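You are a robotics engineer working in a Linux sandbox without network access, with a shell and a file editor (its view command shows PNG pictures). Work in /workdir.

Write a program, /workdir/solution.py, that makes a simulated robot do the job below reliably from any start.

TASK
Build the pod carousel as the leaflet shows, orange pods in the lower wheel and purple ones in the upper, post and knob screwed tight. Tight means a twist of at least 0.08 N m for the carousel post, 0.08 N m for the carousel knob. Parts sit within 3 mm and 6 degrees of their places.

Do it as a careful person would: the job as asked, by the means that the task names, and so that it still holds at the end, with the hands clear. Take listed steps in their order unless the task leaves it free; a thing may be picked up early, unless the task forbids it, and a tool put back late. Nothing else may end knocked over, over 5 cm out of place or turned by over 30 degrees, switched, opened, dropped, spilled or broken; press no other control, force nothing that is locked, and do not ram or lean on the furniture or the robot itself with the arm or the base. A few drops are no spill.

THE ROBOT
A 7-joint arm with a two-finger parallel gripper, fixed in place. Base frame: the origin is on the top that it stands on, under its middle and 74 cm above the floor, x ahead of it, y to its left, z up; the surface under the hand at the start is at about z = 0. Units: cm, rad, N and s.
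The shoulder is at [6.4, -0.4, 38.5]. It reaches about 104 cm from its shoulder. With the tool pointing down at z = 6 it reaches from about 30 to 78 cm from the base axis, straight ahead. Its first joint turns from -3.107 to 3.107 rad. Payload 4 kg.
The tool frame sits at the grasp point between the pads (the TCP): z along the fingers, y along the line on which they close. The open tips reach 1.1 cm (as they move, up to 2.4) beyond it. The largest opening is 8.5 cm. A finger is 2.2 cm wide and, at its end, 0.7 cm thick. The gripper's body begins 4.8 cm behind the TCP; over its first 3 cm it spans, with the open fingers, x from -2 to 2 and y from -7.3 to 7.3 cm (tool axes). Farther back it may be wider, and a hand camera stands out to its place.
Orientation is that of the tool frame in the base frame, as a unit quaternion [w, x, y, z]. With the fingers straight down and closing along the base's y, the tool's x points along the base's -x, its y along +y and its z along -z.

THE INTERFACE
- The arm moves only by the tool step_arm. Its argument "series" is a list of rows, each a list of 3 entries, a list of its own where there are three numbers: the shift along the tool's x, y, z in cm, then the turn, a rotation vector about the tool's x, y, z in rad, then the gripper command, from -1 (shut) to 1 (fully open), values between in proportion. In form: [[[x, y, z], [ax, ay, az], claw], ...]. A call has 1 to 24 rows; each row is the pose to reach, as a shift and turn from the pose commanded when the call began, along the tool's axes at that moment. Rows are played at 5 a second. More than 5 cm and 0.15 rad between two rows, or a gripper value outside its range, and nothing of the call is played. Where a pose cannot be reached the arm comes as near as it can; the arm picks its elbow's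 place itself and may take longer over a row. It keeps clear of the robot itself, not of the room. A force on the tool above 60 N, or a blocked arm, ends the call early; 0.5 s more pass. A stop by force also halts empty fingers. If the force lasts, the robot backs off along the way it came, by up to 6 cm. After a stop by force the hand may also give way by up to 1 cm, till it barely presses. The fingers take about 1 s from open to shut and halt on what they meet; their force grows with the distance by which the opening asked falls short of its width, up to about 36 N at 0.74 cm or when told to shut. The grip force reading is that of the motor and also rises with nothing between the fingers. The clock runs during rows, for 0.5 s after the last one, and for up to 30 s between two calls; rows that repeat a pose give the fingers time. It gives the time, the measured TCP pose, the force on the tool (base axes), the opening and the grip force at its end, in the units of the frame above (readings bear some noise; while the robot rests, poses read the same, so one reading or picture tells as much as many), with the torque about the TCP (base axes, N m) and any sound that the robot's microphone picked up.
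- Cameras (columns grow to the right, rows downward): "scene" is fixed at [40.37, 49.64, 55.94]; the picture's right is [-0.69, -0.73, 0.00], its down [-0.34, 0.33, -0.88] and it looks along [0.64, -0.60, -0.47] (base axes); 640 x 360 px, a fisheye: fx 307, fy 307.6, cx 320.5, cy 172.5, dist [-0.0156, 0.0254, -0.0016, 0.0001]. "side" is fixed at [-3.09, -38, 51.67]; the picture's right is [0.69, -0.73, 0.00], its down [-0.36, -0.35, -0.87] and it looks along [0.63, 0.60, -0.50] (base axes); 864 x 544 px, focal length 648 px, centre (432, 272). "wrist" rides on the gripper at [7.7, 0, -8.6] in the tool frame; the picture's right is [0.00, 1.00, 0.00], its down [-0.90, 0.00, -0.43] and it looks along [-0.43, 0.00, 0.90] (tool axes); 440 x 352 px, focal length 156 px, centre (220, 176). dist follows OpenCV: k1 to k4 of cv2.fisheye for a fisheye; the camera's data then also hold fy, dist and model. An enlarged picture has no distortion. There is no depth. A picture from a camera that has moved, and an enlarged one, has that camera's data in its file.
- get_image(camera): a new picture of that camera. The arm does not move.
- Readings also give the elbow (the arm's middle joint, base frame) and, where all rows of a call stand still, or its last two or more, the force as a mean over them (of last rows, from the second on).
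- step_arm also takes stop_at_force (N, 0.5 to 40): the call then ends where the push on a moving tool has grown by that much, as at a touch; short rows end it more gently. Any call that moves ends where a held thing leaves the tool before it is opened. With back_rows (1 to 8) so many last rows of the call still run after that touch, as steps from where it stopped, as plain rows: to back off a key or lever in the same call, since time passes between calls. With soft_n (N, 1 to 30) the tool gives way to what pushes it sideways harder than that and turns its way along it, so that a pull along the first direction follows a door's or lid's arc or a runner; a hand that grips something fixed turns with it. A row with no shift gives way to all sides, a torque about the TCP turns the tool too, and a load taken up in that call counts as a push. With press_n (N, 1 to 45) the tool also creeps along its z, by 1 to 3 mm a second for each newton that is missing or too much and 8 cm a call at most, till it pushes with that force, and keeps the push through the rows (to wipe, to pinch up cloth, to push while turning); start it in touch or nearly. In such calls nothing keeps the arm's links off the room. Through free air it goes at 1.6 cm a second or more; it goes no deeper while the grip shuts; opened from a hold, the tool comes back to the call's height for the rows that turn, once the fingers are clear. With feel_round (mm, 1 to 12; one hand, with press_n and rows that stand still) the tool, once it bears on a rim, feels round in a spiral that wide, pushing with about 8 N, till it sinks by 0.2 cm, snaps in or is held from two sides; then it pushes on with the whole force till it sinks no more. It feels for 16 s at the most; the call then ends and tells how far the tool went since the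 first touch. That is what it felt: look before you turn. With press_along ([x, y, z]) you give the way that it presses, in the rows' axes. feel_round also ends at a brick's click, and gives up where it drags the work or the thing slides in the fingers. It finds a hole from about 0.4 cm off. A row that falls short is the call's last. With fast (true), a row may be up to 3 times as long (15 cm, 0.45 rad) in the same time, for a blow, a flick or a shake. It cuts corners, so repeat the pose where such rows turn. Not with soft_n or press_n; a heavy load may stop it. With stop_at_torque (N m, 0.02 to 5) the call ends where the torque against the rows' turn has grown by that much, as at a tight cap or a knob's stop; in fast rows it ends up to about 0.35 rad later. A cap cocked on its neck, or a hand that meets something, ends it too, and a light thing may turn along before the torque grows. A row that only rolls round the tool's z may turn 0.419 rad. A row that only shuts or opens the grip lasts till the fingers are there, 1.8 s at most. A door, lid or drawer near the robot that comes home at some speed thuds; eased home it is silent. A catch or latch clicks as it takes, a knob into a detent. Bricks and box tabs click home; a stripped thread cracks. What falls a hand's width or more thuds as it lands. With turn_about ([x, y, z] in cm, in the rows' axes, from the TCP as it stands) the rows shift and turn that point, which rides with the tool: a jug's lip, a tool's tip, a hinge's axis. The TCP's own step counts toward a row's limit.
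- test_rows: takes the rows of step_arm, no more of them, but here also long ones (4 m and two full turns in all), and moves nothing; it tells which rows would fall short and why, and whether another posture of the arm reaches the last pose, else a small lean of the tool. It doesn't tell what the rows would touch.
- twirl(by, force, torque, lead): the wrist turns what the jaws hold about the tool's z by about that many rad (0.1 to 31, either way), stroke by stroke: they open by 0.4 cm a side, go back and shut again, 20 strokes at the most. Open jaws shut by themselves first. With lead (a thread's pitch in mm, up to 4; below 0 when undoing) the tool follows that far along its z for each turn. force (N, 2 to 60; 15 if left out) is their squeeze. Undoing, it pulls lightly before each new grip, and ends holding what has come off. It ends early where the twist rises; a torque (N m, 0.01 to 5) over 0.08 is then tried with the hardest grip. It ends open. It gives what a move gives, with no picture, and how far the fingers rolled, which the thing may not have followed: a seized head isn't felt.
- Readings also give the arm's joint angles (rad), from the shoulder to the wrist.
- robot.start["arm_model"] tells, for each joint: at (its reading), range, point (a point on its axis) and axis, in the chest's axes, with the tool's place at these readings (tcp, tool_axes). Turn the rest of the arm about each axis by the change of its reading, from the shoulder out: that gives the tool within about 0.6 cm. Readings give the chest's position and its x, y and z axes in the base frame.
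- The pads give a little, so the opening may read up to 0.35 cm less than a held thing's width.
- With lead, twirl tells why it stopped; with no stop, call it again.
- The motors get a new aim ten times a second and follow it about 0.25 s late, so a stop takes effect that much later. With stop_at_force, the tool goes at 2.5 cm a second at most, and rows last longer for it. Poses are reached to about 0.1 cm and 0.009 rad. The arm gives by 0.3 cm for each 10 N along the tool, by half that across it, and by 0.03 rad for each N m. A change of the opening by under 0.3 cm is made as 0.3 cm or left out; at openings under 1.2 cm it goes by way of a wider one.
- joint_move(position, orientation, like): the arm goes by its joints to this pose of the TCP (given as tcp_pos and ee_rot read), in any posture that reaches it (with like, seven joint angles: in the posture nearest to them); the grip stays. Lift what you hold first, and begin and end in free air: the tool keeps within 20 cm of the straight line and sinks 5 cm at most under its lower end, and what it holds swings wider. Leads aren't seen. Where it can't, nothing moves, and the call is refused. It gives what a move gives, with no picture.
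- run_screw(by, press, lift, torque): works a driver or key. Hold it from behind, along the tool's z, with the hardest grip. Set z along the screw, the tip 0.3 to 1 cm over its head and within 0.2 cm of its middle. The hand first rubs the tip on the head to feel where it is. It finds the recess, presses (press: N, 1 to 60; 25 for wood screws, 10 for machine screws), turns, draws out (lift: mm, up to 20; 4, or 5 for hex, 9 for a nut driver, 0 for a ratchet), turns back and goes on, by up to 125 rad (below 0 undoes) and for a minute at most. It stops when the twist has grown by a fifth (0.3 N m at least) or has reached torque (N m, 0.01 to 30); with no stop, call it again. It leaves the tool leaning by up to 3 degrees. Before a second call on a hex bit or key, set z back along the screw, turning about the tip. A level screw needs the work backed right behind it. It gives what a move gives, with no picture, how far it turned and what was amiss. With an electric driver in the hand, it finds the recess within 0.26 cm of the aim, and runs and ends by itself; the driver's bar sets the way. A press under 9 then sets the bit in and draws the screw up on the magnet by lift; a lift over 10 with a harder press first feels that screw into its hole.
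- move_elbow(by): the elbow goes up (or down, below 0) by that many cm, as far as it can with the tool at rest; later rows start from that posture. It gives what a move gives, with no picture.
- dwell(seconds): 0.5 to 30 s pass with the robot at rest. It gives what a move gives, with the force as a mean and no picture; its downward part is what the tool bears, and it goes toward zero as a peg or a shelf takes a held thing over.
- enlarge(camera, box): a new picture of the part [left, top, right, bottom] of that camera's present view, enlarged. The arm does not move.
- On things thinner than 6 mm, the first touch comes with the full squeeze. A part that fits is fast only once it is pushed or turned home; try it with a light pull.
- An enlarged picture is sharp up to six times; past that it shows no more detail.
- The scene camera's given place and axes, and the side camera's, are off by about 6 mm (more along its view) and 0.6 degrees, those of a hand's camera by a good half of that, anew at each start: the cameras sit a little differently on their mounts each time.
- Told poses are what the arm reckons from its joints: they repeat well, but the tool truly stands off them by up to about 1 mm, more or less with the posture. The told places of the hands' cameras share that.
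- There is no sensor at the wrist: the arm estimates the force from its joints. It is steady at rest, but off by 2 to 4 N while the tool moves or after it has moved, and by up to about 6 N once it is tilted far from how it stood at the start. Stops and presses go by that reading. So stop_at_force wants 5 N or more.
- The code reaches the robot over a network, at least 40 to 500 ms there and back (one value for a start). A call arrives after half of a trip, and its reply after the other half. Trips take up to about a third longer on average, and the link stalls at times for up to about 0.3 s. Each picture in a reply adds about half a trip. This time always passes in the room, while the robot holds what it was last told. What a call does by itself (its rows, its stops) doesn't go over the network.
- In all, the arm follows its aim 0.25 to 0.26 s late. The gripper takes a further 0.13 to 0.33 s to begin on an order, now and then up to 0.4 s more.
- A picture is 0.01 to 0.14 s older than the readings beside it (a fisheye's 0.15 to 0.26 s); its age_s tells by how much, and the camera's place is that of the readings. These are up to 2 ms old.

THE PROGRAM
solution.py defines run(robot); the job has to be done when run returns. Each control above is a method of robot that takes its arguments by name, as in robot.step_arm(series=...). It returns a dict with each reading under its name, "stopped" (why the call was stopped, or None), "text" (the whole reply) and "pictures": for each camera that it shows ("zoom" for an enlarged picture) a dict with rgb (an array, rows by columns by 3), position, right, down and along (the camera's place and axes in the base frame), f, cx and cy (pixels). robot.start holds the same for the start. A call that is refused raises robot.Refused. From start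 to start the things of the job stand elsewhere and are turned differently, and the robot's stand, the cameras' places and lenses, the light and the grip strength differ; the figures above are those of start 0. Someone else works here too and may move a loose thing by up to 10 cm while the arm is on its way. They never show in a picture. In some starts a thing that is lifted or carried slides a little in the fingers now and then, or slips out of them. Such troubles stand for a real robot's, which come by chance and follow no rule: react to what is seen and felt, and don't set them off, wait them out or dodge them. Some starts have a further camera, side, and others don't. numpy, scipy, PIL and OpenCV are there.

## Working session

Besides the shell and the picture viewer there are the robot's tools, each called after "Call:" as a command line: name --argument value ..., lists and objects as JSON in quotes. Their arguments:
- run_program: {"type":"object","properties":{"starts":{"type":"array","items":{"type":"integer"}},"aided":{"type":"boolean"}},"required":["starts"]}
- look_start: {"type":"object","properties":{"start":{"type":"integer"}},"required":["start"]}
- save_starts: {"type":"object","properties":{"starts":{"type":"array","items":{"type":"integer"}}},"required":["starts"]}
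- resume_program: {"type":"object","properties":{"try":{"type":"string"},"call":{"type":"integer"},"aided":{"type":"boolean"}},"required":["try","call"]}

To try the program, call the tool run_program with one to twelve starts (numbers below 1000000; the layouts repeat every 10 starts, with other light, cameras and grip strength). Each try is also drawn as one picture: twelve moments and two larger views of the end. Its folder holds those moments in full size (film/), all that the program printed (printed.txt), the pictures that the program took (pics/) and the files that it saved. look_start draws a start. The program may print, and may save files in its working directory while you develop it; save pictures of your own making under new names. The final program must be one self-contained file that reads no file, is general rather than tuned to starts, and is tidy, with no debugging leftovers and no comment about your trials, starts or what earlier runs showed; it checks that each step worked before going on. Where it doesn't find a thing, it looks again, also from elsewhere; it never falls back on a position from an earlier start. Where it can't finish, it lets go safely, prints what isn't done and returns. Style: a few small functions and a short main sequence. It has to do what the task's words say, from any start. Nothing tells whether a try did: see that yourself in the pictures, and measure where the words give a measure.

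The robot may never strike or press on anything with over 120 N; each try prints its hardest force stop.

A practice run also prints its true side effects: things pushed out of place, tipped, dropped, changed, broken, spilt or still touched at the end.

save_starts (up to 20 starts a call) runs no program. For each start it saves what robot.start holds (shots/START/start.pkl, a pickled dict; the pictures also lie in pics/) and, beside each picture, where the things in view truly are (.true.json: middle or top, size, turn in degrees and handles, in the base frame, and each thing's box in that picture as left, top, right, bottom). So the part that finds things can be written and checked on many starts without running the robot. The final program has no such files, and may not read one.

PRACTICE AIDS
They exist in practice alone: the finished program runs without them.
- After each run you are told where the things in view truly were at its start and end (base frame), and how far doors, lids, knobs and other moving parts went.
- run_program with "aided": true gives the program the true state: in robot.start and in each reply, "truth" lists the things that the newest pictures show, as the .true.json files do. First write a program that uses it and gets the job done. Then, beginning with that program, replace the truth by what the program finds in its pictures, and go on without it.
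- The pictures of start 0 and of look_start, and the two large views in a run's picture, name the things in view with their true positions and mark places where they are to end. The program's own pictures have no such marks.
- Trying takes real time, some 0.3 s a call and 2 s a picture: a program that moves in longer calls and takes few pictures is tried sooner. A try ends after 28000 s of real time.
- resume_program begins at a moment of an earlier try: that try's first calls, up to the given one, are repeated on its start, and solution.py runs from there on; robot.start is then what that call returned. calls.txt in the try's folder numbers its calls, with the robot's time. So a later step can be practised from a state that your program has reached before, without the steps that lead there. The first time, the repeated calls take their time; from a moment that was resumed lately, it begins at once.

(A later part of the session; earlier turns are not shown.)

```bash
cd /workdir && cat src/a_geom.py && ls runs/027_start164 runs/027_start164/pics | head -80
```

```text
"""Builds the pod carousel, finding its parts with the wrist camera. Lengths are in cm, angles in rad."""
from collections import Counter
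from contextlib import suppress
from dataclasses import dataclass, replace
from functools import lru_cache
from itertools import product

import cv2
import numpy as np
from numpy.linalg import inv, norm
from scipy.ndimage import binary_fill_holes, map_coordinates
from scipy.optimize import least_squares, minimize
from scipy.spatial import KDTree
from scipy.spatial.transform import Rotation

X, Y, Z = np.eye(3)
DEG = np.pi / 180


class GiveUp(Exception):
    """The job cannot go on."""


class Retry(Exception):
    """A step went wrong and has to begin again."""


# ---------------------------------------------------------------- poses (4 x 4 matrices, also in stacks)

def shift(v):
    v = np.asarray(v, float)
    pose = np.tile(np.eye(4), v.shape[:-1] + (1, 1))
    pose[..., :3, 3] = v
    return pose


def turn(axis, angle=1.0):
    v = np.asarray(angle, float)[..., None] * axis
    pose = shift(0 * v)
    pose[..., :3, :3] = Rotation.from_rotvec(v.reshape(-1, 3)).as_matrix().reshape(v.shape + (3,))
    return pose


def up(height):
    return shift(np.asarray(height, float)[..., None] * Z)


def carry(pose, points):
    return np.asarray(points) @ pose[..., :3, :3].swapaxes(-1, -2) + pose[..., None, :3, 3]


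def place_of(pose):
    return pose[..., :3, 3]


def rotvec(pose):
    return Rotation.from_matrix(pose[:3, :3]).as_rotvec()


def heading(v):
    return np.arctan2(v[..., 1], v[..., 0])


def circle(count):
    angle = np.arange(count) * 2 * np.pi / count
    return np.stack([np.cos(angle), np.sin(angle), 0 * angle], 1)


# ---------------------------------------------------------------- the parts

class Shape:
    """A part made of turned bodies, each given by its section as (radius, height) corners, anticlockwise.

    rests: the tilts in degrees at which it can lie, the usual one first.
    grip: how far up its axis it is held and how wide it is there. grip_over: the same when it stands on its head.
    least: how well it has to match a picture to count as seen.
    """

    def __init__(self, name, colour, section, rests=(0,), grip=None, grip_over=None, least=0.33, cup=None):
        self.name, self.colour, self.rests, self.grip, self.grip_over = name, colour, rests, grip, grip_over or grip
        bodies = [(np.zeros(3), section)] + [(at, cup) for at in (CUPS if cup else ())]
        self.height, self.least = max(z for _, z in section), least
        self.cones = np.array([[*at[:2], *a, *b] for at, s in bodies for a, b in zip(s, s[1:] + s[:1]) if a[0] + b[0]])
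        rims = [self.rim(at, *corners) for at, s in bodies for corners in zip(s[-1:] + s, s, s[1:] + s[:1]) if corners[1][0]]
        self.rims = [np.concatenate(column) for column in zip(*rims)]
        self.pieces = [np.vstack([[x, y, 0] + r * circle(20) + z * Z for r, z in ((r0, z0), (r1, z1))])
                       for x, y, r0, z0, r1, z1 in self.cones if z1 > z0]
        self.pieces += [box((0, 3), (-0.5, 0.5), (0, 0.8)) @ turn(Z, k * 90 * DEG)[:3, :3] for k in range(4 if cup else 0)]
        self.hull = np.vstack(self.pieces)
        self.radius = norm(self.hull[:, :2], axis=1).max()

    @staticmethod
    def rim(at, before, corner, after):
        """Points round a corner of the section, their tangents, the normals on both sides and whether it is sharp."""
        ring = circle(max(16, int(30 * corner[0])))
        sides = [np.subtract(b, a) / norm(np.subtract(b, a)) for a, b in ((before, corner), (corner, after))]
        sharp = np.full(len(ring), sides[0] @ sides[1] < 0.8)
        return (at + corner[0] * ring + corner[1] * Z, np.cross(Z, ring), *(dz * ring - dr * Z for dr, dz in sides), sharp)

    def outline(self, eye):
        """Points and tangents of the edges that face an eye, all in the part's frame."""
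        points, tangents, first, second, sharp = self.rims
        front = [((eye - points) * normal).sum(1) > 0 for normal in (first, second)]
        shown = (front[0] != front[1]) | (sharp & front[0])
        points, tangents = [points[shown]], [tangents[shown]]
        for x, y, r0, z0, r1, z1 in self.cones:
            v = eye - [x, y, z0]
            cosine = ((z1 - z0) * r0 + (r1 - r0) * v[2]) / ((z1 - z0) * norm(v[:2]) + 1e-9)
            if z1 > z0 and abs(cosine) < 1:
                count = int(np.ceil(np.hypot(r1 - r0, z1 - z0) / 0.2))
                for angle in heading(v) + np.arccos(cosine) * np.array([-1, 1]):
                    out = np.cos(angle) * X + np.sin(angle) * Y
                    side = (r1 - r0) * out + (z1 - z0) * Z
                    points.append([x, y, z0] + r0 * out + np.outer((np.arange(count) + 0.5) / count, side))
                    tangents.append(np.tile(side / norm(side), (count, 1)))
        return np.vstack(points), np.vstack(tangents)

    def hides(self, points, eye):
        """Which of the points the part hides from an eye, all in the part's frame."""
        x, y, r0, z0, r1, z1 = self.cones.T[:, None]
        way = (eye - points) / norm(eye - points, axis=1, keepdims=True)
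        px, py, pz, dx, dy, dz = (column[:, None] for column in (*points.T, *way.T))
        px, py, pz, dr, dh = px - x, py - y, pz - z0, r1 - r0, z1 - z0 + 1e-4
        radius, growth = r0 - 0.02 * np.sign(z1 - z0) + pz * dr / dh, dz * dr / dh
        a, b, c = dx * dx + dy * dy - growth ** 2, px * dx + py * dy - radius * growth, px * px + py * py - radius ** 2
        with np.errstate(invalid='ignore', divide='ignore'):
            far = (np.sqrt(b * b - a * c) * np.array([-1, 1])[:, None, None] - b) / a
            along = (pz + far * dz) / dh
            return ((far > 0.1) & (along > 0) & (along < 1)).any((0, 2))


def box(*spans):
    return np.array(list(product(*spans)), float)


def pillar(x, y, radius, height):
    return np.vstack([[x, y, z] + radius * circle(24) for z in (0, height)])


def tube(radius, height):
    return [(0.74, 0), (radius, 0), (radius, height), (0.74, height)]


def pod(name, colour):
    section = [(0, 0), (1.82, 0), (2.28, 4.32), (2.52, 4.32), (2.52, 4.42), (0, 4.42)]
    return Shape(name, colour, section, (0, 82, 180), (3.7, 4.8), (3.2, 4.55), least=0.42)


CUPS = 5.5 * circle(4)
FOOT = Shape('foot', 'black', [(0, 0), (5.8, 0), (6, 0.3), (6, 1), (1.6, 1.85), (0.4, 1.85), (0.4, 2.8), (0, 2.8)])
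POST = Shape('post', 'grey', [(0, 0), (1.48, 0), (1.48, 1.4), (0.69, 1.4), (0.69, 11.77), (0.51, 12.1), (0.26, 12.1),
                              (0.26, 13.1), (0, 13.1)], (94, 0), (9, 1.4))
BEARING = Shape('bearing', 'brass', tube(1.88, 1.2), (0,), (0.6, 3.8))
WHEEL = Shape('wheel', 'green', tube(1.39, 2.4), (0,), (1.8, 2.8),
              cup=[(0, 0), (2.44, 0), (2.6, 1.62), (2.29, 1.62), (2.1, 0.37), (0, 0.37)])
SLEEVE = Shape('sleeve', 'grey', tube(1.3, 4.4), (0, 90), (2.8, 2.6))
KNOB = Shape('knob', 'black', [(0, 0), (1, 0), (1, 1.2), (0.83, 1.83), (0.83, 2.6), (1.68, 3.13), (1.68, 4.24), (1.41, 4.8),
                               (0, 4.8)], (78, 0, 180), (3.7, 3.4))
PODS = ORANGE, PURPLE = pod('orange pod', 'orange'), pod('purple pod', 'purple')
SHAPES = [FOOT, POST, BEARING, WHEEL, SLEEVE, KNOB, ORANGE, PURPLE]
CAROUSEL = Shape('carousel', None, [(0, 0), (8.1, 0), (8.1, 16), (0, 16)])
LEAFLET = np.array([(-21, 15, 26.4), (-21, 0, 0.4), (21, 0, 0.4), (21, 15, 26.4)])
STAND = box((-21, 21), (0, 19.5), [0])
PLATE = ((-9, 12.1), (-13, 21.7), (6.8, 10))   # the robot's base plate, which overhangs the table


@dataclass(eq=False)
class Thing:
    """A part at a pose. blur: the cm to a pixel where it was last seen. askew: whether it lies on more than the table."""
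    shape: Shape
    pose: np.ndarray
    match: float = 0.0
    blur: float = 9.0
    askew: bool = False

    def point(self, height):
        return carry(self.pose, [height * Z])[0]

    @property
    def middle(self):
        return self.point(self.shape.height / 2)

    @property
    def lying(self):
        return abs(self.pose[2, 2]) < 0.7

    @property
    def grip(self):
        return self.shape.grip if self.pose[2, 2] > -0.7 else self.shape.grip_over

    @property
    def pieces(self):
        return [carry(self.pose, piece) for piece in self.shape.pieces]

    def hides(self, points, eye):
        back = inv(self.pose)
        return self.shape.hides(carry(back, points), carry(back, [eye])[0])


def pieces_of(things):
    return [piece for thing in things for piece in thing.pieces]


def resting(shape, tilt, yaw, xy):
    """The part lying on the table, its middle over xy. A pod on its side sinks a little, as its rim gives."""
    pose, sink = turn(Z, yaw) @ turn(Y, tilt * DEG) @ up(-shape.height / 2), 0.1 * (shape in PODS and tilt % 180 > 0)
    return Thing(shape, shift([*xy[:2], -carry(pose, shape.hull)[:, 2].min() - sink]) @ pose)


# ---------------------------------------------------------------- the hand

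LENS = shift([7.7, 0, -8.6]) @ turn(Y, -25.58 * DEG) @ turn(Z, 90 * DEG)
FOCAL, WIDE, HIGH = 156, 440, 352


def tip(opening):
    """How far the finger tips reach beyond the TCP."""
    return np.sqrt(5.75 ** 2 - (opening / 2 - 0.55) ** 2) - 3.3


def hand_boxes(opening):
    """The fingers, their links and the palm as spans along the tool's axes."""
    h, t = opening / 2, tip(opening)
    finger = [((-1.1, 1.1), (h, h + 0.7), (t - 3.75, t)), ((-0.8, 0.8), (h + 0.7, h + 1.35), (t - 3.75, t - 0.7)),
              ((-1.4, 1.4), (h, h + 3.2), (t - 5.5, t - 3.4)), ((-1.9, 1.9), (h, 6.3 + opening / 8.5), (-9, t - 5)),
              ((-1.9, 1.9), (0.6 * h, h), (-9, t - 5.6))]
    palm = ((-1.9, 1.9), (-3.7, 3.7), (-9.3, -4.8))
    return [(x, (side * y[0], side * y[1]), z) for side in (-1, 1) for x, y, z in finger] + [palm]


def skin(spans, spacing):
    """Points on the surface of a box."""
    lines = [np.linspace(a, b, int(np.ceil(abs(b - a) / spacing)) + 1) for a, b in spans]
    points = box(*lines)
    return points[np.isclose(points[..., None], spans).any((1, 2))]


@lru_cache(None)
def hand_points(opening):
    """Points on the whole hand, with its cameras and the wrist."""
    fittings = [((-5.5, -3.3), (-1.7, 1.7), (-12.2, -8.7)), ((3.5, 9.8), (-1.4, 1.4), (-12, -8.6)),
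                ((3.5, 7.8), (-4.4, 4.4), (-17, -14.2))]
    wrist = [(3.8 if z > -25 else 5) * circle(16) + z * Z for z in np.arange(-9.4, -36, -1.8)]
    return np.vstack([skin(spans, 0.75 if spans[0][1] < 1.2 else 1.4) for spans in hand_boxes(opening) + fittings] + wrist)


def pointing(yaw, lean):
    """The tool with its fingers down, then leant by lean toward yaw, the side that its camera is on."""
    return turn(Z, yaw) @ turn(Y, -np.asarray(lean)) @ turn(X, np.pi)


# ---------------------------------------------------------------- the arm's joints, with the elbow up

SHOULDER, UPPER_ARM, FOREARM, HAND = np.array([6.0, 0, 38.5]), 42.08, 31.43, 30.95


def joints(tool):
    wrist = place_of(tool) - HAND * tool[..., :3, 2] - SHOULDER
    elbow = np.arccos(np.clip(((wrist ** 2).sum(-1) - UPPER_ARM ** 2 - FOREARM ** 2) / (2 * UPPER_ARM * FOREARM), -1, 1))
    shoulder = (np.arctan2(norm(wrist[..., :2], axis=-1), wrist[..., 2])
                - np.arctan2(FOREARM * np.sin(elbow), UPPER_ARM + FOREARM * np.cos(elbow)))
    rest = turn(Y, -shoulder - elbow) @ turn(Z, -heading(wrist)) @ tool @ turn(Z, np.pi)
    side = np.where(rest[..., 0, 2] < 0, -1, 1)
    roll, bend = -np.arctan2(side * rest[..., 1, 2], side * rest[..., 0, 2]), side * np.arccos(rest[..., 2, 2].clip(-1, 1))
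    twist = -np.arctan2(side * rest[..., 2, 1], -side * rest[..., 2, 0])
    return np.stack([heading(wrist), shoulder, 0 * elbow, elbow, roll, bend, twist], -1)


def tool_at(q):
    q = np.moveaxis(q, -1, 0)
    return (shift(SHOULDER) @ turn(Z, q[0]) @ turn(Y, q[1]) @ up(UPPER_ARM) @ turn(Z, -q[2]) @ turn(Y, q[3]) @ up(FOREARM)
            @ turn(Z, -q[4]) @ turn(Y, q[5]) @ turn(Z, np.pi - q[6]) @ up(HAND))


def strain(tools, rise):
    """The cost of moving straight up by rise from these poses: it grows near limits and the wrist's dead point."""
    heights = np.linspace(0, rise, int(rise / 3) + 2)
    q = joints(up(heights)[:, None] @ tools)
    spare = np.min([q[..., 3] - 0.3, 2.48 - q[..., 3], abs(q[..., 5]) - 0.3, 1.97 - abs(q[..., 5]), 2.1 - q[..., 1],
                    1.75 - q[..., 0], 2.9 + q[..., 0]], (0, 1))
    twist = np.interp(abs(q[..., 6]).max(0), [2.6, 2.85, np.pi], [0, 1, 5])
    smooth = abs(np.diff(np.unwrap(q, axis=0), axis=0)).max((0, 2)) < 0.4
    return np.where(smooth & (spare > 0), 4 * np.maximum(0.25 - spare, 0) + twist, np.inf)
runs/027_start164:
calls.txt
film
film.png
pics
printed.txt
solution.py
state_10_call528.bin
state_11_call556.bin
state_1_call36.bin
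state_2_call178.bin
state_3_call203.bin
state_4_call229.bin
state_5_call251.bin
state_6_call275.bin
state_7_call296.bin
state_8_call346.bin
state_8_call421.bin
state_9_call382.bin
state_9_call505.bin
trace.txt
views.pkl

runs/027_start164/pics:
000_scene.json
000_scene.png
000_side.json
000_side.png
000_wrist.json
000_wrist.png
003_wrist.json
003_wrist.png
006_wrist.json
006_wrist.png
009_wrist.json
009_wrist.png
012_wrist.json
012_wrist.png
014_zoom.json
014_zoom.png
017_zoom.json
017_zoom.png
018_zoom.json
018_zoom.png
021_zoom.json
021_zoom.png
022_zoom.json
022_zoom.png
025_zoom.json
025_zoom.png
026_zoom.json
026_zoom.png
029_zoom.json
029_zoom.png
030_zoom.json
030_zoom.png
033_zoom.json
033_zoom.png
034_zoom.json
034_zoom.png
037_zoom.json
037_zoom.png
039_zoom.json
039_zoom.png
042_zoom.json
042_zoom.png
044_zoom.json
044_zoom.png
047_zoom.json
047_zoom.png
050_wrist.json
050_wrist.png
051_zoom.json
051_zoom.png
054_wrist.json
054_wrist.png
056_zoom.json
056_zoom.png
062_wrist.json
062_wrist.png
```

```bash
cd /workdir && sed -n 215,300p runs/027_start164/trace.txt | cut -c1-260; sed -n 76,136p runs/027_start164/calls.txt | cut -c1-300; cat src/z_dev.py
```

```text
131 300   bring
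132 314    . joint  p [23.45 42.91 13.18] F [0.6 1.  0.4] o 1.4 g 32.8 the arm was blocked; the commanded pose is now the measured one
132 314   !! bring Retry the arm was stopped on its way (the arm was blocked; the commanded pose is now the measured one)
132 314  !! set_aside Retry the arm was stopped on its way (the arm was blocked; the commanded pose is now the measured one)
132 314  PRINT Trying again: the arm was stopped on its way (the arm was blocked; the commanded pose is now the measured one)
132 314  ======== advance 1 post cpu 76
132 314  check_hold
133 314   measure 0.45 0.37 0.37
134 314   measure 0.45 0.38 0.37
134 314  = check_hold 0.00 pic43 hold [-2.74  0.   -0.04] axis [-0.81 -0.   -0.58] err[ 0.03 -0.11  0.01] tilt 34/34
134 314  set_aside
134 314   bring
135 329    . joint  p [24.29 42.69 13.13] F [-1.2  0.6  1.9] o 1.4 g 32.7 the arm was blocked; the commanded pose is now the measured one
135 329   !! bring Retry the arm was stopped on its way (the arm was blocked; the commanded pose is now the measured one)
135 329  !! set_aside Retry the arm was stopped on its way (the arm was blocked; the commanded pose is now the measured one)
135 329  PRINT Trying again: the arm was stopped on its way (the arm was blocked; the commanded pose is now the measured one)
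135 329  ======== advance 1 post cpu 89
135 329  check_hold
136 329   measure 0.46 0.38 0.38
137 329   measure 0.45 0.38 0.37
137 329  = check_hold 0.00 pic45 hold [-2.74 -0.   -0.04] axis [-0.81 -0.   -0.58] err[0.03 0.02 0.02] tilt 32/33
137 329  set_aside
137 329   bring
138 345    . step_  p [24.27 42.7  14.09] F [-2.1  1.1  0.1] o 1.4 g 33.0 
139 348    . joint  p [19.75 35.43 10.81] F [ 0.3  0.1 -0.1] o 1.4 g 32.8 
140 350    . joint  p [23.84 40.74 14.  ] F [-0.8  0.3 -0.7] o 1.4 g 33.1 
140 350    check_hold
141 350     measure 0.41 0.33 0.32
142 350     measure 0.40 0.33 0.31
142 350    = check_hold 0.00 pic47 hold [-2.74 -0.   -0.04] axis [-0.81 -0.   -0.58] err[-0.03 -0.02  0.05] tilt 0/0
143 367    . step_ stop_at_force=10 p [23.88 40.77  6.76] F [ 0.5 -1.   1.1] o 1.4 g 32.4 
143 367   = bring ([22.5 41.5  0. ] yaw-28 lean180, False) 
143 367   check_hold
144 367    measure 0.39 0.33 0.32
145 367    measure 0.39 0.33 0.32
145 367   = check_hold 0.00 pic49 hold [-2.74 -0.   -0.04] axis [-0.81 -0.   -0.58] err[0.   0.01 0.01] tilt 0/0
145 367   bring
145 367   = bring ([22.5 41.5  0. ] yaw-28 lean180, True) 
145 367   lower [22.5 41.5  0. ] yaw-28 lean180 -1.00 7
146 381    . step_ stop_at_force=7 p [23.9  40.79  4.98] F [-0.1 -2.3  0.5] o 1.4 g 32.9 
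147 384    . step_ stop_at_force=6 p [23.89 40.82  4.34] F [ 0.3 -1.9  1.9] o 1.4 g 32.6 stopped in row 8: the force on the tool changed by as much as was asked; the commanded pose now lies on the row's line, as far along as the tool got
147 384   = lower 0.05 
147 384   release 7.00
148 385    . step_  p [23.89 40.82  4.34] F [ 0.  -2.   1.6] o 2.2 g 0.0 
149 387    . step_  p [23.84 40.74 11.38] F [-1.4 -1.7 -0.7] o 2.2 g 0.0 
149 387  ======== advance 1 post cpu 126
149 387  in_the_way
149 387  approach post None
149 387   search post
149 387   = search <post [22.5  41.5   6.55] m0.50> 
149 387   plan_grasp <post [22.5  41.5   6.55] m0.50> 6
149 387   = plan_grasp [22.5  41.5  10.35] yaw46 lean0 o3.0 
150 389   . step_  p [23.84 40.77 19.97] F [-1.   0.   0.8] o 2.2 g 0.0 
151 392   . joint  p [21.05 37.39 17.21] F [-1.7  1.7  1.9] o 2.2 g 0.0 
152 394   . joint  p [22.49 41.51 19.98] F [-0.3  0.4  0.7] o 2.2 g 0.1 
153 395   . step_  p [22.5  41.56 17.31] F [-0.9 -0.3  1.1] o 2.2 g 0.0 
154 396   . step_  p [22.5  41.54 17.34] F [-0.9 -0.3  1.1] o 3.0 g 0.0 
154 396   confirm <post [22.5  41.5   6.55] m0.50>
156 396   = confirm <post [22.54 41.54  6.55] m0.53> pic51 m0.53 err[0.04 0.04 0.05] tilt 0/0
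156 396   plan_grasp <post [22.54 41.54  6.55] m0.53> 6
156 396   = plan_grasp [22.54 41.54 10.35] yaw53 lean0 o3.0 
156 396  = approach (<post [22.54 41.54  6.55] m0.53>, [22.54 41.54 10.35] yaw53 lean0 o3.0) 
156 396  take <post [22.54 41.54  6.55] m0.53> [22.54 41.54 10.35] yaw53 lean0 o3.0
157 402   . step_ stop_at_force=7 p [22.51 41.5  14.29] F [-0.7 -0.6  1.8] o 3.0 g 0.0 
158 405   . step_ stop_at_force=7 p [22.59 41.52 10.35] F [-0.9  0.5  2.4] o 3.0 g 0.1 
159 407   . step_  p [22.59 41.52 10.37] F [-0.9  0.7  2.5] o 1.4 g 32.7 
160 408   . step_  p [22.51 41.53 12.93] F [ 0.9  1.8 -2.2] o 1.4 g 32.7 
160 408  mount
160 408   bring
161 409    . step_  p [22.54 41.52 20.07] F [-1.9  0.5 -1.4] o 1.4 g 32.8 
162 411    . joint  p [28.3  26.31 20.06] F [ 0.4  0.7 -0.2] o 1.4 g 32.8 
163 413    . joint  p [34.06 11.28 19.98] F [-1.1  0.2  0. ] o 1.4 g 32.6 
164 416    . joint  p [39.79 -3.98 19.98] F [-0.9  2.3 -0.8] o 1.4 g 32.4 
164 416    check_hold
165 416     measure 0.58 0.52 0.52
165 416    = check_hold 0.00 pic52 hold [-0.01 -0.    3.83] axis [ 0. -0. -1.] err[-0.01  0.03 -0.04] tilt 0/0
166 422    . step_ stop_at_force=10 p [39.79 -3.93 14.65] F [-1.2  0.4 -0.5] o 1.4 g 33.0 
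166 422   = bring ([39.77 -3.94  1.85] yaw0 lean180, False) 
166 422   check_hold
167 422    measure 0.61 0.53 0.53
167 422   = check_hold 0.00 pic53 hold [-0.01 -0.    3.83] axis [ 0. -0. -1.] err[-0.01 -0.02  0.03] tilt 0/0
167 422   carousel_in_place
168 422   = carousel_in_place True pic54 m0.68 [39.77 -3.94] err[ 0.07 -0.04  0.  ] tilt 0/0
168 422   bring
168 422   = bring ([39.77 -3.94  1.85] yaw0 lean180, True) 
168 422   insert [39.77 -3.94  1.85] yaw0 lean180 [0. 0. 0.]
76 209.9 s step_arm
77 211.6 s step_arm
78 212.6 s step_arm
79 215.5 s step_arm
80 218.0 s joint_move
81 220.3 s joint_move
82 222.3 s joint_move
83 224.4 s joint_move
84 226.3 s step_arm
85 228.0 s step_arm
86 229.8 s step_arm
87 231.3 s step_arm
88 232.8 s step_arm
89 234.1 s step_arm
90 234.3 s enlarge
91 237.1 s joint_move
92 237.3 s enlarge
93 241.3 s joint_move
94 241.5 s enlarge
95 245.6 s joint_move
96 248.2 s joint_move
97 250.1 s joint_move
98 255.6 s step_arm
99 257.2 s step_arm
100 258.8 s step_arm
101 260.8 s step_arm
102 262.2 s joint_move
103 262.4 s enlarge
104 268.2 s get_image
105 274.2 s joint_move
106 276.9 s joint_move
107 279.6 s joint_move
108 281.1 s step_arm
109 281.4 s get_image
110 283.3 s enlarge
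111 286.3 s step_arm
112 288.7 s step_arm
113 290.5 s step_arm
114 291.4 s step_arm
115 293.8 s step_arm
116 297.1 s joint_move
117 300.0 s joint_move
118 300.2 s enlarge
119 302.8 s enlarge
120 314.4 s joint_move
121 314.7 s enlarge
122 317.1 s enlarge
123 329.4 s joint_move
124 329.6 s enlarge
125 332.3 s enlarge
126 344.7 s step_arm
127 347.5 s joint_move
128 350.2 s joint_move
129 350.5 s enlarge
130 353.0 s enlarge
131 366.6 s step_arm
132 366.8 s enlarge
133 369.2 s enlarge
134 381.3 s step_arm
135 383.8 s step_arm
136 385.3 s step_arm

# ---- development harness (never part of the final program)
import pickle, zlib, base64, time, traceback, io, json
np.set_printoptions(precision=2, suppress=True, linewidth=200)
NAMES={'carousel foot':FOOT,'carousel post':POST,'brass bearing':BEARING,'pod wheel':WHEEL,'spacer sleeve':SLEEVE,'carousel knob':KNOB,'hazelnut coffee pod':ORANGE,'espresso coffee pod':PURPLE}
class D: known=[]; n=CALL0; t=0; pic=0; truth=[]; f=None; views=[]; depth=0; arm=None; step=0; inject=0; held=None; count=-1
def log(*a):
    if D.f is None: D.f=open('trace.txt','w')
    print('%d %.0f'%(D.n,D.t),' '*D.depth,*a,file=D.f); D.f.flush()
def moved(T):
    for t in T:
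        c=[k for k in D.known if k['name']==t['name']]
        k=min(c,key=lambda k:norm(np.subtract(k['centre'],t['centre']))) if c else None
        d=norm(np.subtract(k['centre'],t['centre'])) if k else 99
        if t['name'] not in NAMES and 'leaflet' not in t['name']: continue
        if d>0.45 and t['centre'][2]<2.3 or d>.25 and 'foot' in t['name']:
            log('TRUTH',t['name'],t['centre'],'tilt',t.get('tilt'),'nearest known',k and k['centre']); D.known.insert(0,t)
            if k and len(c)==1 and 'pod' not in t['name']: D.known.remove(k)
class Proxy:
    def __init__(s,r): s._r=r; s.start=r.start; s.Refused=r.Refused
    def __getattr__(s,name):
        def call(**k):
            a=D.arm
            if D.inject and a and name in('joint_move','step_arm'):
                if a.held is not D.held: D.held=a.held; D.count=D.rng.integers(2,5) if a.held and D.rng.random()<D.inject else -1
                D.count-=1
                if D.count==0 and a.held and norm((a.load[0].middle-a.room.stack[0].middle)[:2])>13 and a.load[0].middle[2]<14:
                    log('INJECT drop',show(a.load[0]))
                    for c in((a.opening+1.2)/4.25-1,a.claw): s._r.step_arm(series=[[[0,0,0],[0,0,0],float(c)]]*2); D.n+=1
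            try: r=getattr(s._r,name)(**k)
            except s._r.Refused as e:
                D.n+=1; log('REFUSED',name,np.array(k.get('position',0)),np.array(k.get('like',0)),D.arm.q,str(e)[:20]); raise
            D.n+=1; D.t=r.get('time',D.t)
            if r.get('truth'): D.truth=r['truth']; moved(D.truth)
            if name in('get_image','enlarge'): D.pic+=1
            else:
                extra=' '.join(f'{a}={b}' for a,b in k.items() if a not in('series','position','orientation','like'))
                first=r['text'].split('\n')[0]
                note=(r['stopped'] or '')+(' | '+r['text'].split('time:')[0].replace('\n',' ')[:260] if not first.startswith('time') else '')
                if name=='twirl': note+=' rolled %s '%r.get('fingers rolled')+' '.join(l for l in r['text'].split('\n') if l.startswith(('torque','strokes','sound')))
                elif 'sound' in r['text'] or 'left the' in r['text']: note+=' ## '+' '.join(l for l in r['text'].split('\n') if 'sound' in l or 'left the' in l)
                log('.',name[:5],extra,'p',np.array(r['tcp_pos']),'F',np.array(r['contact_force']).round(1),'o',r['opening'],'g',r['finger_force'],note)
            if TEST and name=='twirl' and k['by']>0 and 'rose to the torque' in r['text']:
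                log('TEST before',[(t['name'][9:],t['yaw']) for t in D.truth if 'carousel' in t['name']]); call(by=-0.7,force=40,torque=0.08,lead=-k['lead'])
                log('TEST after',[(t['name'][9:],t['yaw']) for t in D.truth if 'carousel' in t['name']])
            return r
        return call
def desc(T): return 'yaw%d lean%d'%(np.degrees(heading(np.cross(Z,T[:3,1]))),np.degrees(np.arctan2(T[2,0],-T[2,2])).round())
def err(thing):
    c=[t for t in D.truth if NAMES.get(t['name']) is thing.shape]
    if not c: return ''
    t=min(c,key=lambda t:norm(thing.middle-t['centre']))
    return 'err%s tilt %.0f/%s'%(thing.middle-t['centre'],np.degrees(np.arccos(thing.pose[2,2].clip(-1,1))),t.get('tilt'))+(' yaw %.0f/%s'%(np.degrees(heading(thing.pose[:3,0]))%90,round(t['yaw']%90)) if thing.shape is WHEEL else '')
def show(v):
    if isinstance(v,Thing): return '<%s %s m%.2f>'%(v.shape.name,v.middle,v.match)
    if isinstance(v,Shape): return v.name
    if isinstance(v,Plan): return show(v.tool)+' o%.1f'%v.opening+('' if close(v.entry,v.tool) else ' from %s'%v.entry[:3,3])
    if isinstance(v,np.ndarray) and v.shape==(4,4): return '%s %s'%(v[:3,3],desc(v))
    if isinstance(v,(tuple,list)): return '('+', '.join(map(show,v[:8]))+')'
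    if isinstance(v,(float,np.floating)): return '%.2f'%v
    if isinstance(v,(np.ndarray,int,bool,str,np.bool_)) or v is None: return str(v)[:60]
    return ''
def traced(name,after=None):
    if name not in globals(): return
    f=globals()[name]
    def g(*a,**k):
        log(name,*filter(None,map(show,a))); D.depth+=1
        try: r=f(*a,**k)
        except Exception as e: D.depth-=1; log('!!',name,type(e).__name__,e); raise
        D.depth-=1
        if r is not None or after: log('=',name,show(r),after(r,*a) if after else '')
        return r
    globals()[name]=g
_pic=Arm.picture
def picture(self,*a,**k):
    v=_pic(self,*a,**k); v.number=D.pic
    D.views.append(dict(n=D.n,pic=D.pic,tool=v.tool,opening=v.opening,told=v.told,camera=v.camera,truth=D.truth,fits=[],step=D.step,
        load=[(t.shape.name,t.pose) for t in self.load],stack=[(t.shape.name,t.pose) for t in self.room.stack],loose=[(t.shape.name,t.pose) for t in self.room.loose],wood=self.room.wood)); v.record=D.views[-1]
    return v
Arm.picture=picture
_fit=fit
def fit(view,things,*a,**k):
    before=[(t.shape.name,t.pose) for t in things]
    m=_fit(view,things,*a,**k)
    if hasattr(view,'record'): view.record['fits'].append((m,[(t.shape.name,t.pose) for t in things],before))
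    D.match=m
    return m
for _n in 'bring find_foot examine take set_aside screw mount release search plan_grasp plan_pull pull_out approach lower inspect insert in_the_way stand_clear let_down look_after look_round trace_carousel explain_askew'.split(): traced(_n)
traced('calibrate',lambda r,arm,foot:'mount %s %s datum %.2f foot %s'%(arm.mount[:3,3],np.degrees(rotvec(arm.mount)),arm.datum[2,3],err(foot)))
traced('survey',lambda r,arm:'; '.join(map(show,arm.room.loose))+' leaflet %s'%[p[:2,3] for p in arm.room.leaflets])
traced('confirm',lambda r,*a:'pic%d m%.2f '%(D.pic,D.match)+(err(r) if r else ''))
check_hold=Arm.check_hold; traced('check_hold',lambda r,arm,*a:'pic%d hold %s axis %s '%(D.pic,arm.held.middle,arm.held.pose[:3,2])+err(arm.load[0])); Arm.check_hold=check_hold
_mh=Arm.possible_holds
def possible_holds(s,*a): r=_mh(s,*a); log('measure %.2f %.2f %.2f'%(r[0][0],r[1][0],max([x[0] for x in r[2:]] or [0]))); return r
Arm.possible_holds=possible_holds
for _n in('carousel_in_place','locate_carousel'): traced(_n,lambda r,arm,*a:'pic%d m%.2f %s '%(D.pic,D.match,arm.room.stack[0].pose[:2,3])+' '.join(err(t) for t in arm.room.stack if t.shape in(FOOT,WHEEL)))
_shows=shows
def shows(view,part,*a):
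    r=_shows(view,part,*a); log('shows',part.shape.name,'%.2f'%D.match,err(part)); return r
class Pick(pickle.Pickler):
    def persistent_id(s,o): return o.name if isinstance(o,Shape) else None
    def reducer_override(s,o):
        return NotImplemented
def dump(arm):
    pack=lambda v:('T',v.shape.name,v.pose,{k:w for k,w in v.__dict__.items() if k not in('shape','pose')}) if isinstance(v,Thing) else ('S',v.name) if isinstance(v,Shape) else ('L',type(v).__name__,[pack(w) for w in v]) if isinstance(v,(list,set)) else ('V',v.astype(np.float32) if isinstance(v,np.ndarray) and v.size>999 and v.dtype==float else v)
    return zlib.compress(pickle.dumps([{k:pack(v) for k,v in o.__dict__.items() if k not in('robot','room')} for o in(arm,arm.room)]))
def undump(b,arm):
    BY={s.name:s for s in SHAPES}
    un=lambda v:Thing(BY[v[1]],v[2],**v[3]) if v[0]=='T' else BY[v[1]] if v[0]=='S' else {'list':list,'set':set}[v[1]](map(un,v[2])) if v[0]=='L' else v[1]
    for o,d in zip((arm,arm.room),pickle.loads(zlib.decompress(b))): o.__dict__.update({k:un(v) for k,v in d.items()})
class Halt(BaseException): pass
_advance,_build=advance,build
def build(arm):
    D.arm=arm
    if STATE: undump(base64.b64decode(STATE),arm)
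    _build(arm)
def advance(arm,shape,*a):
    if D.step!=len(arm.room.stack) and not arm.held:
        D.step=len(arm.room.stack); open('state_%d_call%d.bin'%(D.step,D.n),'wb').write(dump(arm))
    if D.step>UNTIL: raise Halt
    log('======== advance',D.step,shape.name,'cpu %.0f'%time.process_time())
    return _advance(arm,shape,*a)
_print=print
def print(*a,**k):
    if not k: log('PRINT',*a)
    _print(*a,**k)
_run=run
def run(robot):
    D.known=list(robot.start.get('truth',[])); P=Proxy(robot)
    crc=0 if STATE else zlib.crc32(robot.start['pictures']['wrist']['rgb'].tobytes()); D.rng=np.random.default_rng(crc)
    D.inject=INJECT if crc%100<SHARE else 0; log('inject',D.inject)
    try: _run(P)
    except Halt: pass
    except Exception: print(traceback.format_exc()[-1500:])
    print('calls',D.n,'pics',D.pic,'time',D.t,'cpu %.0f'%time.process_time())
    pickle.dump(D.views,open('views.pkl','wb'))
```

View /workdir/runs/027_start164/film.png

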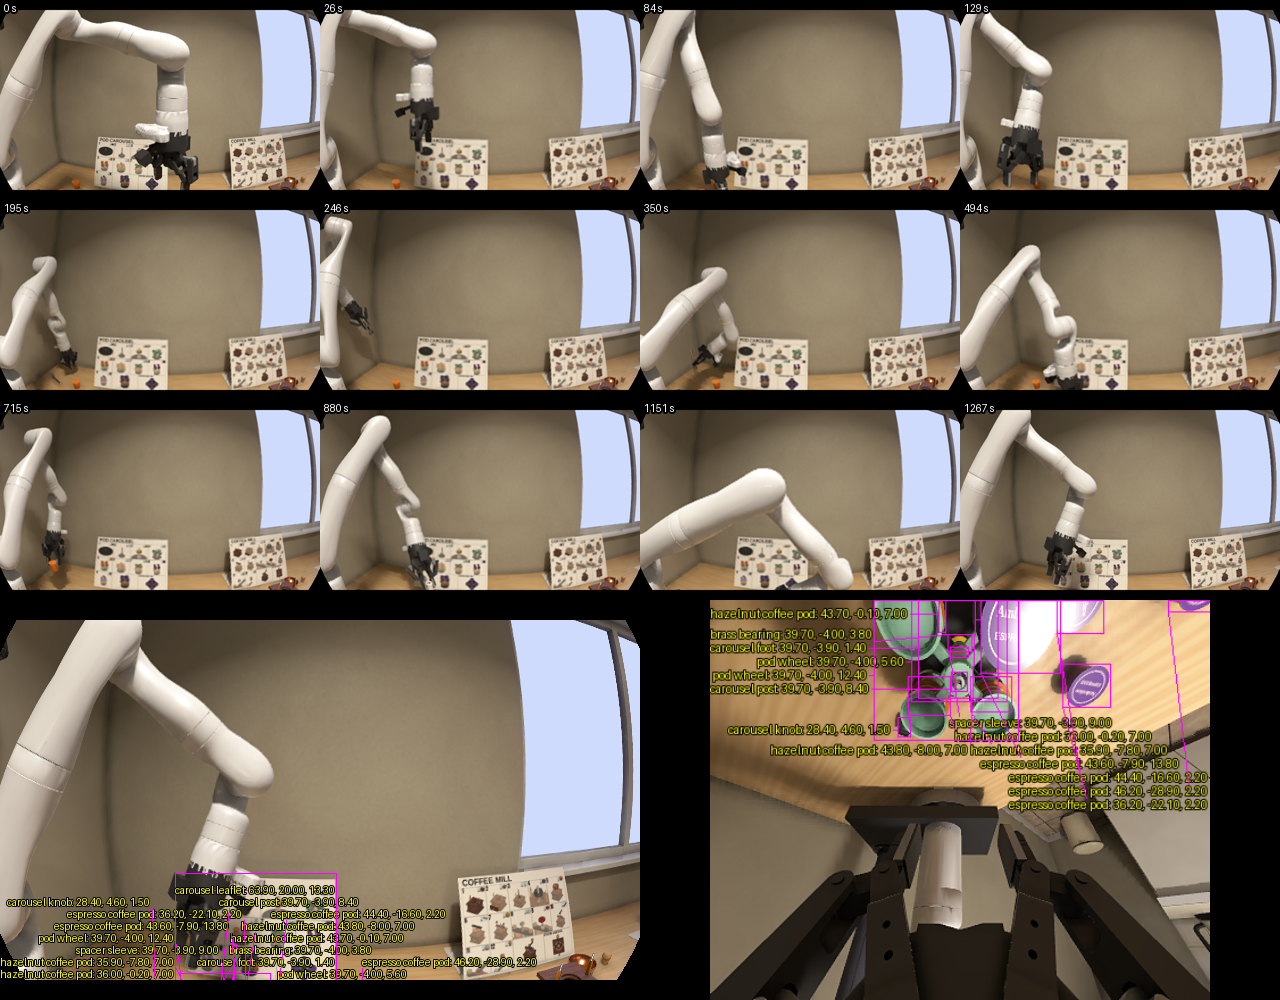

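```bash
cd /workdir && cat src/d_room.py; ls runs/027_start164/film
```

```text
# ---------------------------------------------------------------- what stands where

REACH, FINE = 125, 4
GROUND = box(np.arange(-REACH, REACH) + 0.5, np.arange(-REACH, REACH) + 0.5, [0])
TALL = np.where(norm(GROUND, axis=1) < 52, 28, 70)
BASE = [skin(PLATE, 3), pillar(0, 0, 12.1, 1.3), pillar(0, 0, 8.5, 7)]
ROBOT = BASE + [pillar(6, 0, 6.5, 70), pillar(-5.5, 17, 4, 90)]


def as_map(values):
    return values.reshape(2 * REACH, -1).astype(np.uint8)


class Room:
    """The carousel so far, the loose parts, and which squares of the table have been seen bare.

    doubted: sightings that did not hold. missed: parts as they were before they went. fallen: those still to look after.
    upset: the shapes that may lie otherwise than usual. eyes: the places from which the table has been searched.
    """

    def __init__(self, stack, wood, leaflets=()):
        self.stack, self.wood, self.leaflets = stack, wood, leaflets
        self.loose, self.doubted, self.missed, self.fallen, self.eyes, self.upset = [], [], [], [], [], set()
        self.oddness, self.weight = np.ones(len(GROUND)), np.full(len(GROUND), 1e-9)
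        self.table = self.floor = np.zeros(len(GROUND), bool)

    def see(self, view):
        """Takes in a picture: forgets what has gone, adds what is new and marks the bare table."""
        scale = view.focal / view.eye[2]
        tint = tints(view, self.wood)
        odd = np.max([tint['grey'], tint['green'], tint['purple'], tint['brass'] - 0.3], 0)
        base = view.paint(BASE, 0.3 * scale) & (np.maximum(tint['purple'], tint['brass']) < 0.5)
        hidden = view.hand_mask() | view.paint(pieces_of(self.stack), 0.6 * scale) | base
        for thing in list(self.loose):
            mask = view.paint(thing.pieces)
            if mask.sum() > 60 and view.inside(view.project(np.vstack(thing.pieces))).all() and not hidden[mask].any():
                if np.mean(odd[mask] > 0.4) < 0.05:
                    self.loose.remove(thing)
                    self.missed.append(thing)
        sharp = [thing for thing in self.loose if thing.blur < 1.3 * norm(thing.middle - view.eye) / view.focal]
        for thing in detect(view, self.wood, hidden, sharp + self.doubted, SHAPES[1:], self.upset):
            self.add(thing)
        covered = view.paint(pieces_of(self.loose + self.stack), 0.6 * scale)
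        hidden |= view.paint([carry(pose, np.vstack([LEAFLET, STAND])) for pose in self.leaflets], 0.4 * scale)
        self.mark(view, np.where(covered, 0.2, odd.clip(0, 1)), np.where(covered, 0.01, ~hidden))

    def mark(self, view, odd, trust):
        """Blends into the map how unlike the table each pixel is; near and trusted pixels count most."""
        pixels, distance = view.project(GROUND), norm(GROUND - view.eye, axis=1)
        near = np.flatnonzero(view.inside(pixels) & (distance < 2.2 * view.eye[2]))
        column, row = pixels[near].round().astype(int).T
        weight = view.eye[2] ** 2 / distance[near] ** 4 * trust[row, column]
        self.weight[near] += weight
        self.oddness[near] += (odd[row, column] - self.oddness[near]) * weight / self.weight[near]

    def add(self, thing):
        rivals = [old for old in self.loose if norm(old.middle - thing.middle) < least_gap(old.shape, thing.shape)]
        if all(thing.match > old.match - 0.1 * (old.shape is thing.shape) for old in rivals):
            self.loose = [old for old in self.loose if old not in rivals] + [thing]
            under = KDTree(np.vstack(thing.pieces) * [1, 1, 0]).query(GROUND, distance_upper_bound=3)[0] < 3
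            self.oddness[under] = np.minimum(self.oddness[under], 0.2)

    def note_fall(self, part):
        self.upset.add(part.shape)
        self.missed.append(part)
        self.fallen.append(part)

    def like(self, part):
        """The loose things of the part's shape at the part's place."""
        return [thing for thing in self.loose if thing.shape is part.shape and norm(thing.middle - part.middle) < 2.5]

    def mapped(self, views):
        """Takes in views all round; outlines the table, and the open floor beyond its edge near the robot."""
        for view in views:
            self.see(view)
        distance = norm(GROUND, axis=1)
        wood = cv2.morphologyEx(as_map((self.oddness < 0.22) & (distance > 22)), cv2.MORPH_OPEN, disc(2))
        bare, tiled = np.any(blobs(wood, 150), 0).ravel(), (self.oddness > 0.25) & (self.oddness < 0.85)
        beyond = (GROUND @ circle(180).T).astype(np.float32)
        beyond -= beyond[bare].max(0)
        length = np.minimum((beyond[bare] > -4).sum(0), (abs(beyond[tiled] - 2) < 2).sum(0))
        front = np.argmax(length * (beyond[distance.argmin()] > -35))
        self.table = beyond.max(1) < 1
        self.floor = (beyond[:, front] > -1) & (beyond[:, [front - 45, front - 135]].max(1) < 0)
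        return self

    def find_leaflet(self, views):
        """Finds the leaflet near the foot: roughly by its lower edge on the map, then by its outline in the views."""
        def oddness(xs, ys):
            cells = carry(poses, box(xs, ys, [0]))[..., :2] + REACH - 0.5
            return map_coordinates(self.oddness.reshape(2 * REACH, -1), np.moveaxis(cells, -1, 0), order=1).mean(-1)

        def outline(x, blur):
            pose, corners = rough @ shift([*x[:2], 0]) @ turn(Z, x[2] * DEG), LEAFLET
            points, ahead = (carry(pose, np.linspace(corners[:-1], corners[1:], 50)[part].reshape(-1, 3))
                             for part in (np.s_[:-1], np.s_[1:]))
            steps = []
            for view in views:
                pixels = view.project(points)
                way, shown = view.project(ahead) - pixels, view.inside(pixels) & ~view.behind_robot(points)
                if shown.any():
                    steps.extend(view.edge(pixels[None, shown], across(way[shown]), blur)[0])
            return np.mean(steps or 0)

        odd, front = as_map(self.oddness > 0.45), np.linspace(-20, 20, 9)
        border = (widen(odd, 1) & widen(1 - odd, 1)).ravel() & (norm(GROUND - self.stack[0].middle, axis=1) < 38)
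        poses = (shift(GROUND[border])[:, None] @ turn(Z, np.arange(0, 360, 3) * DEG)).reshape(-1, 4, 4)
        ends = [oddness([20 * s, 18.5 * s], [1.2, 2]) - oddness([22.3 * s, 24 * s], [0.4, 1.4]) for s in (-1, 1)]
        rough, x = poses[np.min([oddness(front, [1.2, 3]) - oddness(front, [-0.5, -2]), *ends], 0).argmax()], np.zeros(3)
        for blur in (4.0, 2.0, 1.0):
            start = {'initial_simplex': x + 0.2 * blur * np.eye(4, 3), 'maxfev': 40}
            x = minimize(lambda x: -outline(x, blur), x, method='Nelder-Mead', options=start).x
        return [rough @ shift([*x[:2], 0]) @ turn(Z, x[2] * DEG)] if outline(x, 1.0) > 0.42 else []

    def relief(self, without=None, also=()):
        pieces = pieces_of(thing for thing in [*self.loose, *self.stack, *also] if thing is not without)
        return Relief(ROBOT + pieces, self.leaflets, ((self.oddness > 0.45) | ~self.table) & ~self.floor)

    def clearings(self):
        """For each square of the table, the distance to anything but bare table."""
        return distances((self.oddness < 0.33) & (self.relief().at(GROUND, 1) == 0) & self.table & ~self.floor)


def least_gap(shape, other):
    """How far apart the middles of two sightings must be for them to be two things."""
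    if shape is other:
        return 5 if shape is POST else 3
    return 1.5 if POST in (shape, other) else 2.3


def distances(free):
    return cv2.distanceTransform(cv2.medianBlur(as_map(free), 3), cv2.DIST_L2, 5).ravel()


def tops(pieces):
    """A fine map of how high these convex pieces reach."""
    heights = np.zeros((2 * REACH * FINE,) * 2, np.float32)
    for piece in sorted(pieces, key=lambda piece: piece[:, 2].max()):
        corners = ((piece[:, 1::-1] + REACH) * FINE - 0.5) * 16
        cv2.fillConvexPoly(heights, cv2.convexHull(corners.astype(np.int32)), float(piece[:, 2].max()), cv2.LINE_8, 4)
    return heights


def lookup(heights, points):
    index = ((points[..., :2] + REACH) * FINE).astype(int).clip(0, len(heights) - 1)
    return heights[index[..., 0], index[..., 1]]


class Relief:
    """Heights over the table, in layers: known things with three margins, and unknown ground with two."""

    def __init__(self, pieces, leaflets, odd):
        self.pieces, self.leaflets, heights = pieces, leaflets, tops(pieces)
        odd = cv2.medianBlur(as_map(odd & (self.to_leaflet(GROUND) > 2.2)), 3)
        odd[REACH - 14:REACH + 14, REACH - 15:REACH + 24] = 0
        large = cv2.morphologyEx(cv2.morphologyEx(odd, cv2.MORPH_CLOSE, disc(2)), cv2.MORPH_OPEN, disc(3))
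        unknown = np.maximum(5 * odd, as_map(TALL) * large)
        self.maps = [cv2.dilate(heights, disc(margin * FINE)) for margin in (0, 0.5, 1.25)]
        self.maps += [cv2.dilate(unknown, disc(margin)).repeat(FINE, 0).repeat(FINE, 1) for margin in (0, 3)]

    def at(self, points, layer):
        return lookup(self.maps[layer], points)

    def sheltered(self, points):
        """Which points lie in the free space under something that overhangs."""
        floor = cv2.dilate(tops([piece for piece in self.pieces if piece[:, 2].min() < 3]), disc(0.3 * FINE))
        hanging = [piece * [1, 1, -1] + 99 * Z for piece in self.pieces if piece[:, 2].min() >= 3]
        roof = 99 - cv2.dilate(tops(hanging), disc(1.25 * FINE))
        return (lookup(floor, points) + 0.1 < points[..., 2]) & (points[..., 2] + 0.4 < lookup(roof, points) % 99)

    def to_leaflet(self, points):
        """How far points are from the leaflet and its stand."""
        for pose in self.leaflets:
            x, y, z = np.moveaxis(carry(inv(pose), points), -1, 0)
            return np.max([abs(x) - 21, 0.5 * (z - 0.4) - 0.866 * y, z - 26.5, y - 19.5], 0)
        return np.full(points.shape[:-1], 99.0)

    def crowding(self, points):
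        """For each set of points: infinite if it touches something known, else a cost for coming near things."""
        sunk = [self.at(points, layer) - points[..., 2] for layer in range(5)]
        cost = 1.5 * (sunk[1].max(-1) > -0.08) + 0.5 * (sunk[2].max(-1) > -0.08)
        cost += sum(weight * np.sqrt(np.maximum(depth, 0).sum(-1)) for weight, depth in zip((1.0, 0.07), sunk[3:]))
        cost += np.interp(self.to_leaflet(points).min(-1), [-2, 0, 1.5], [50, 3, 0], left=np.inf)
        return np.where(sunk[0].max(-1) > -0.08, np.inf, cost)

    def danger(self, points):
        """How many points in transit come into the space to be left round things; those that may touch count far more."""
        z, leaflet = points[..., 2], self.to_leaflet(points)
        near = (np.maximum(self.at(points, 2), self.at(points, 4)) + 1.2 > z) | (leaflet < 1.5)
        return near.sum() + 30 * ((np.maximum(self.at(points, 0), self.at(points, 3)) > z) | (leaflet < 0)).sum()
00_0s.png
01_26s.png
02_84s.png
03_129s.png
04_195s.png
05_246s.png
06_350s.png
07_494s.png
08_715s.png
09_880s.png
10_1151s.png
11_1267s.png
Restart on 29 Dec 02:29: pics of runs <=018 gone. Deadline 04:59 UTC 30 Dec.
Added after 015: clasp (stepwise), splits (touching blobs), plate occlusion, plan_pull/pull_out, NOOKS, Shape.least. tmp/x34.py = resume hook (refresh arm state at any call).
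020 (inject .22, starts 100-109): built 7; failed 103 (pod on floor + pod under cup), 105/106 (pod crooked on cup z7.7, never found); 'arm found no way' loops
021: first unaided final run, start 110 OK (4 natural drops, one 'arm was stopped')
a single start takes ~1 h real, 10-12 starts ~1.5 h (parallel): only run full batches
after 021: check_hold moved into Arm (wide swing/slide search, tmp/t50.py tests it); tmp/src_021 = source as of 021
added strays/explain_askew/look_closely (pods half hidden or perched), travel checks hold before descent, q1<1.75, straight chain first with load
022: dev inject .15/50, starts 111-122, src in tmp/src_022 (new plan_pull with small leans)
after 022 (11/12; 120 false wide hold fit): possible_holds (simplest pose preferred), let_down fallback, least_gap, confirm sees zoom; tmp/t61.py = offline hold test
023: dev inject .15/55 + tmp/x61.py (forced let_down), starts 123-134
```

```bash
cd /workdir && grep -c -i "blocked" runs/*/trace.txt | grep -v ":0"; grep -c -i "blocked" runs/*/printed.txt | grep -v ":0"; echo; grep -c "REFUSED" runs/*/trace.txt | grep -v ":0"; sed -n 312,348p src/f_job.py
```

```text
runs/027_start164/trace.txt:25
runs/027_start164/printed.txt:6

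runs/012_start34/trace.txt:10
runs/012_start37/trace.txt:12
runs/012_start39/trace.txt:10
runs/012_start41/trace.txt:13
runs/015_start37/trace.txt:1
runs/015_start39/trace.txt:1
runs/015_start41/trace.txt:2
runs/015_start45/trace.txt:1
runs/015_start48/trace.txt:1
runs/018_start41/trace.txt:2
runs/020_start103/trace.txt:141
runs/020_start105/trace.txt:2
runs/020_start106/trace.txt:98
runs/020_start107/trace.txt:2
runs/020_start108/trace.txt:1
runs/020_start109/trace.txt:1
runs/023_start130/trace.txt:1
runs/023_start134/trace.txt:1
runs/025_start197/trace.txt:2
runs/027_start162/trace.txt:1
runs/027_start164/trace.txt:12
    def best(self, relief, shape, hold, effort=None):
        """The least cost, and its seat, for a part that has this pose in the hand."""
        if self.screwed and (hold[2, 2] > -np.cos(2 * DEG) or norm(hold[:2, 3]) > 0.25):
            return np.inf, None
        tools = self.poses @ inv(hold)
        cost = self.costs + rate(relief, tools, shape.grip[1] + 0.8, max(self.run_in + CLEAR, 5))
        if effort:
            cost += effort(up(self.run_in + CLEAR) @ tools)
        return cost.min(), self.poses[cost.argmin()]


def carousel_seats(stack, shape):
    """Where the next part goes."""
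    wheels = [thing for thing in stack if thing.shape is WHEEL]
    if shape in PODS:
        pods = pods_in(wheels[-1], stack)
        cups = [cup for cup in cups_of(wheels[-1]) if all(norm(place_of(cup - pod.pose)) > 3 for pod in pods)]
        poses = np.concatenate([cup @ turn(Z, SPINS) for cup in cups])
        return Seats(poses, np.zeros(len(poses)), 1.3)
    spins = heading(wheels[0].pose[:3, 0]) + SPINS[::6] if shape is WHEEL and wheels else SPINS
    level = sum({FOOT: 1.85, POST: 1.4}.get(thing.shape, thing.shape.height) for thing in stack if thing.shape not in PODS)
    level, top = {POST: (level, FOOT.height), KNOB: (POST_TOP - 1, POST_TOP)}.get(shape, (level, POST_TOP))
    return Seats(shift(place_of(stack[0].pose)) @ up(level) @ turn(Z, spins), 0 * spins, top - level, shape in THREADS)


def table_seats(room, part, tilt):
    """Bare places where the part can be put down, with the cost of taking it up again in a better hold."""
    shape, foot = part.shape, room.stack[0]
    relief = room.relief(part, [Thing(CAROUSEL, foot.pose)])
    spare = room.clearings() - (7 if tilt and shape is POST else shape.radius)
    cost = (0.015 * norm(GROUND - part.middle, axis=1) + 0.3 * np.maximum(7 - spare, 0) + 99 * (spare < 1.5)
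            + 0.15 * np.maximum(abs(norm(GROUND - SHOULDER * X, axis=1) - 53) - 7, 0)
            + 0.3 * np.maximum(20 - norm(GROUND - foot.middle, axis=1), 0)
            + 0.3 * np.maximum(25 - distances(relief.at(GROUND, 3) < 20), 0)
            + 0.25 * np.maximum(15 - distances(~room.floor), 0))
    poses, costs = [], []
    for _ in range(7):
```

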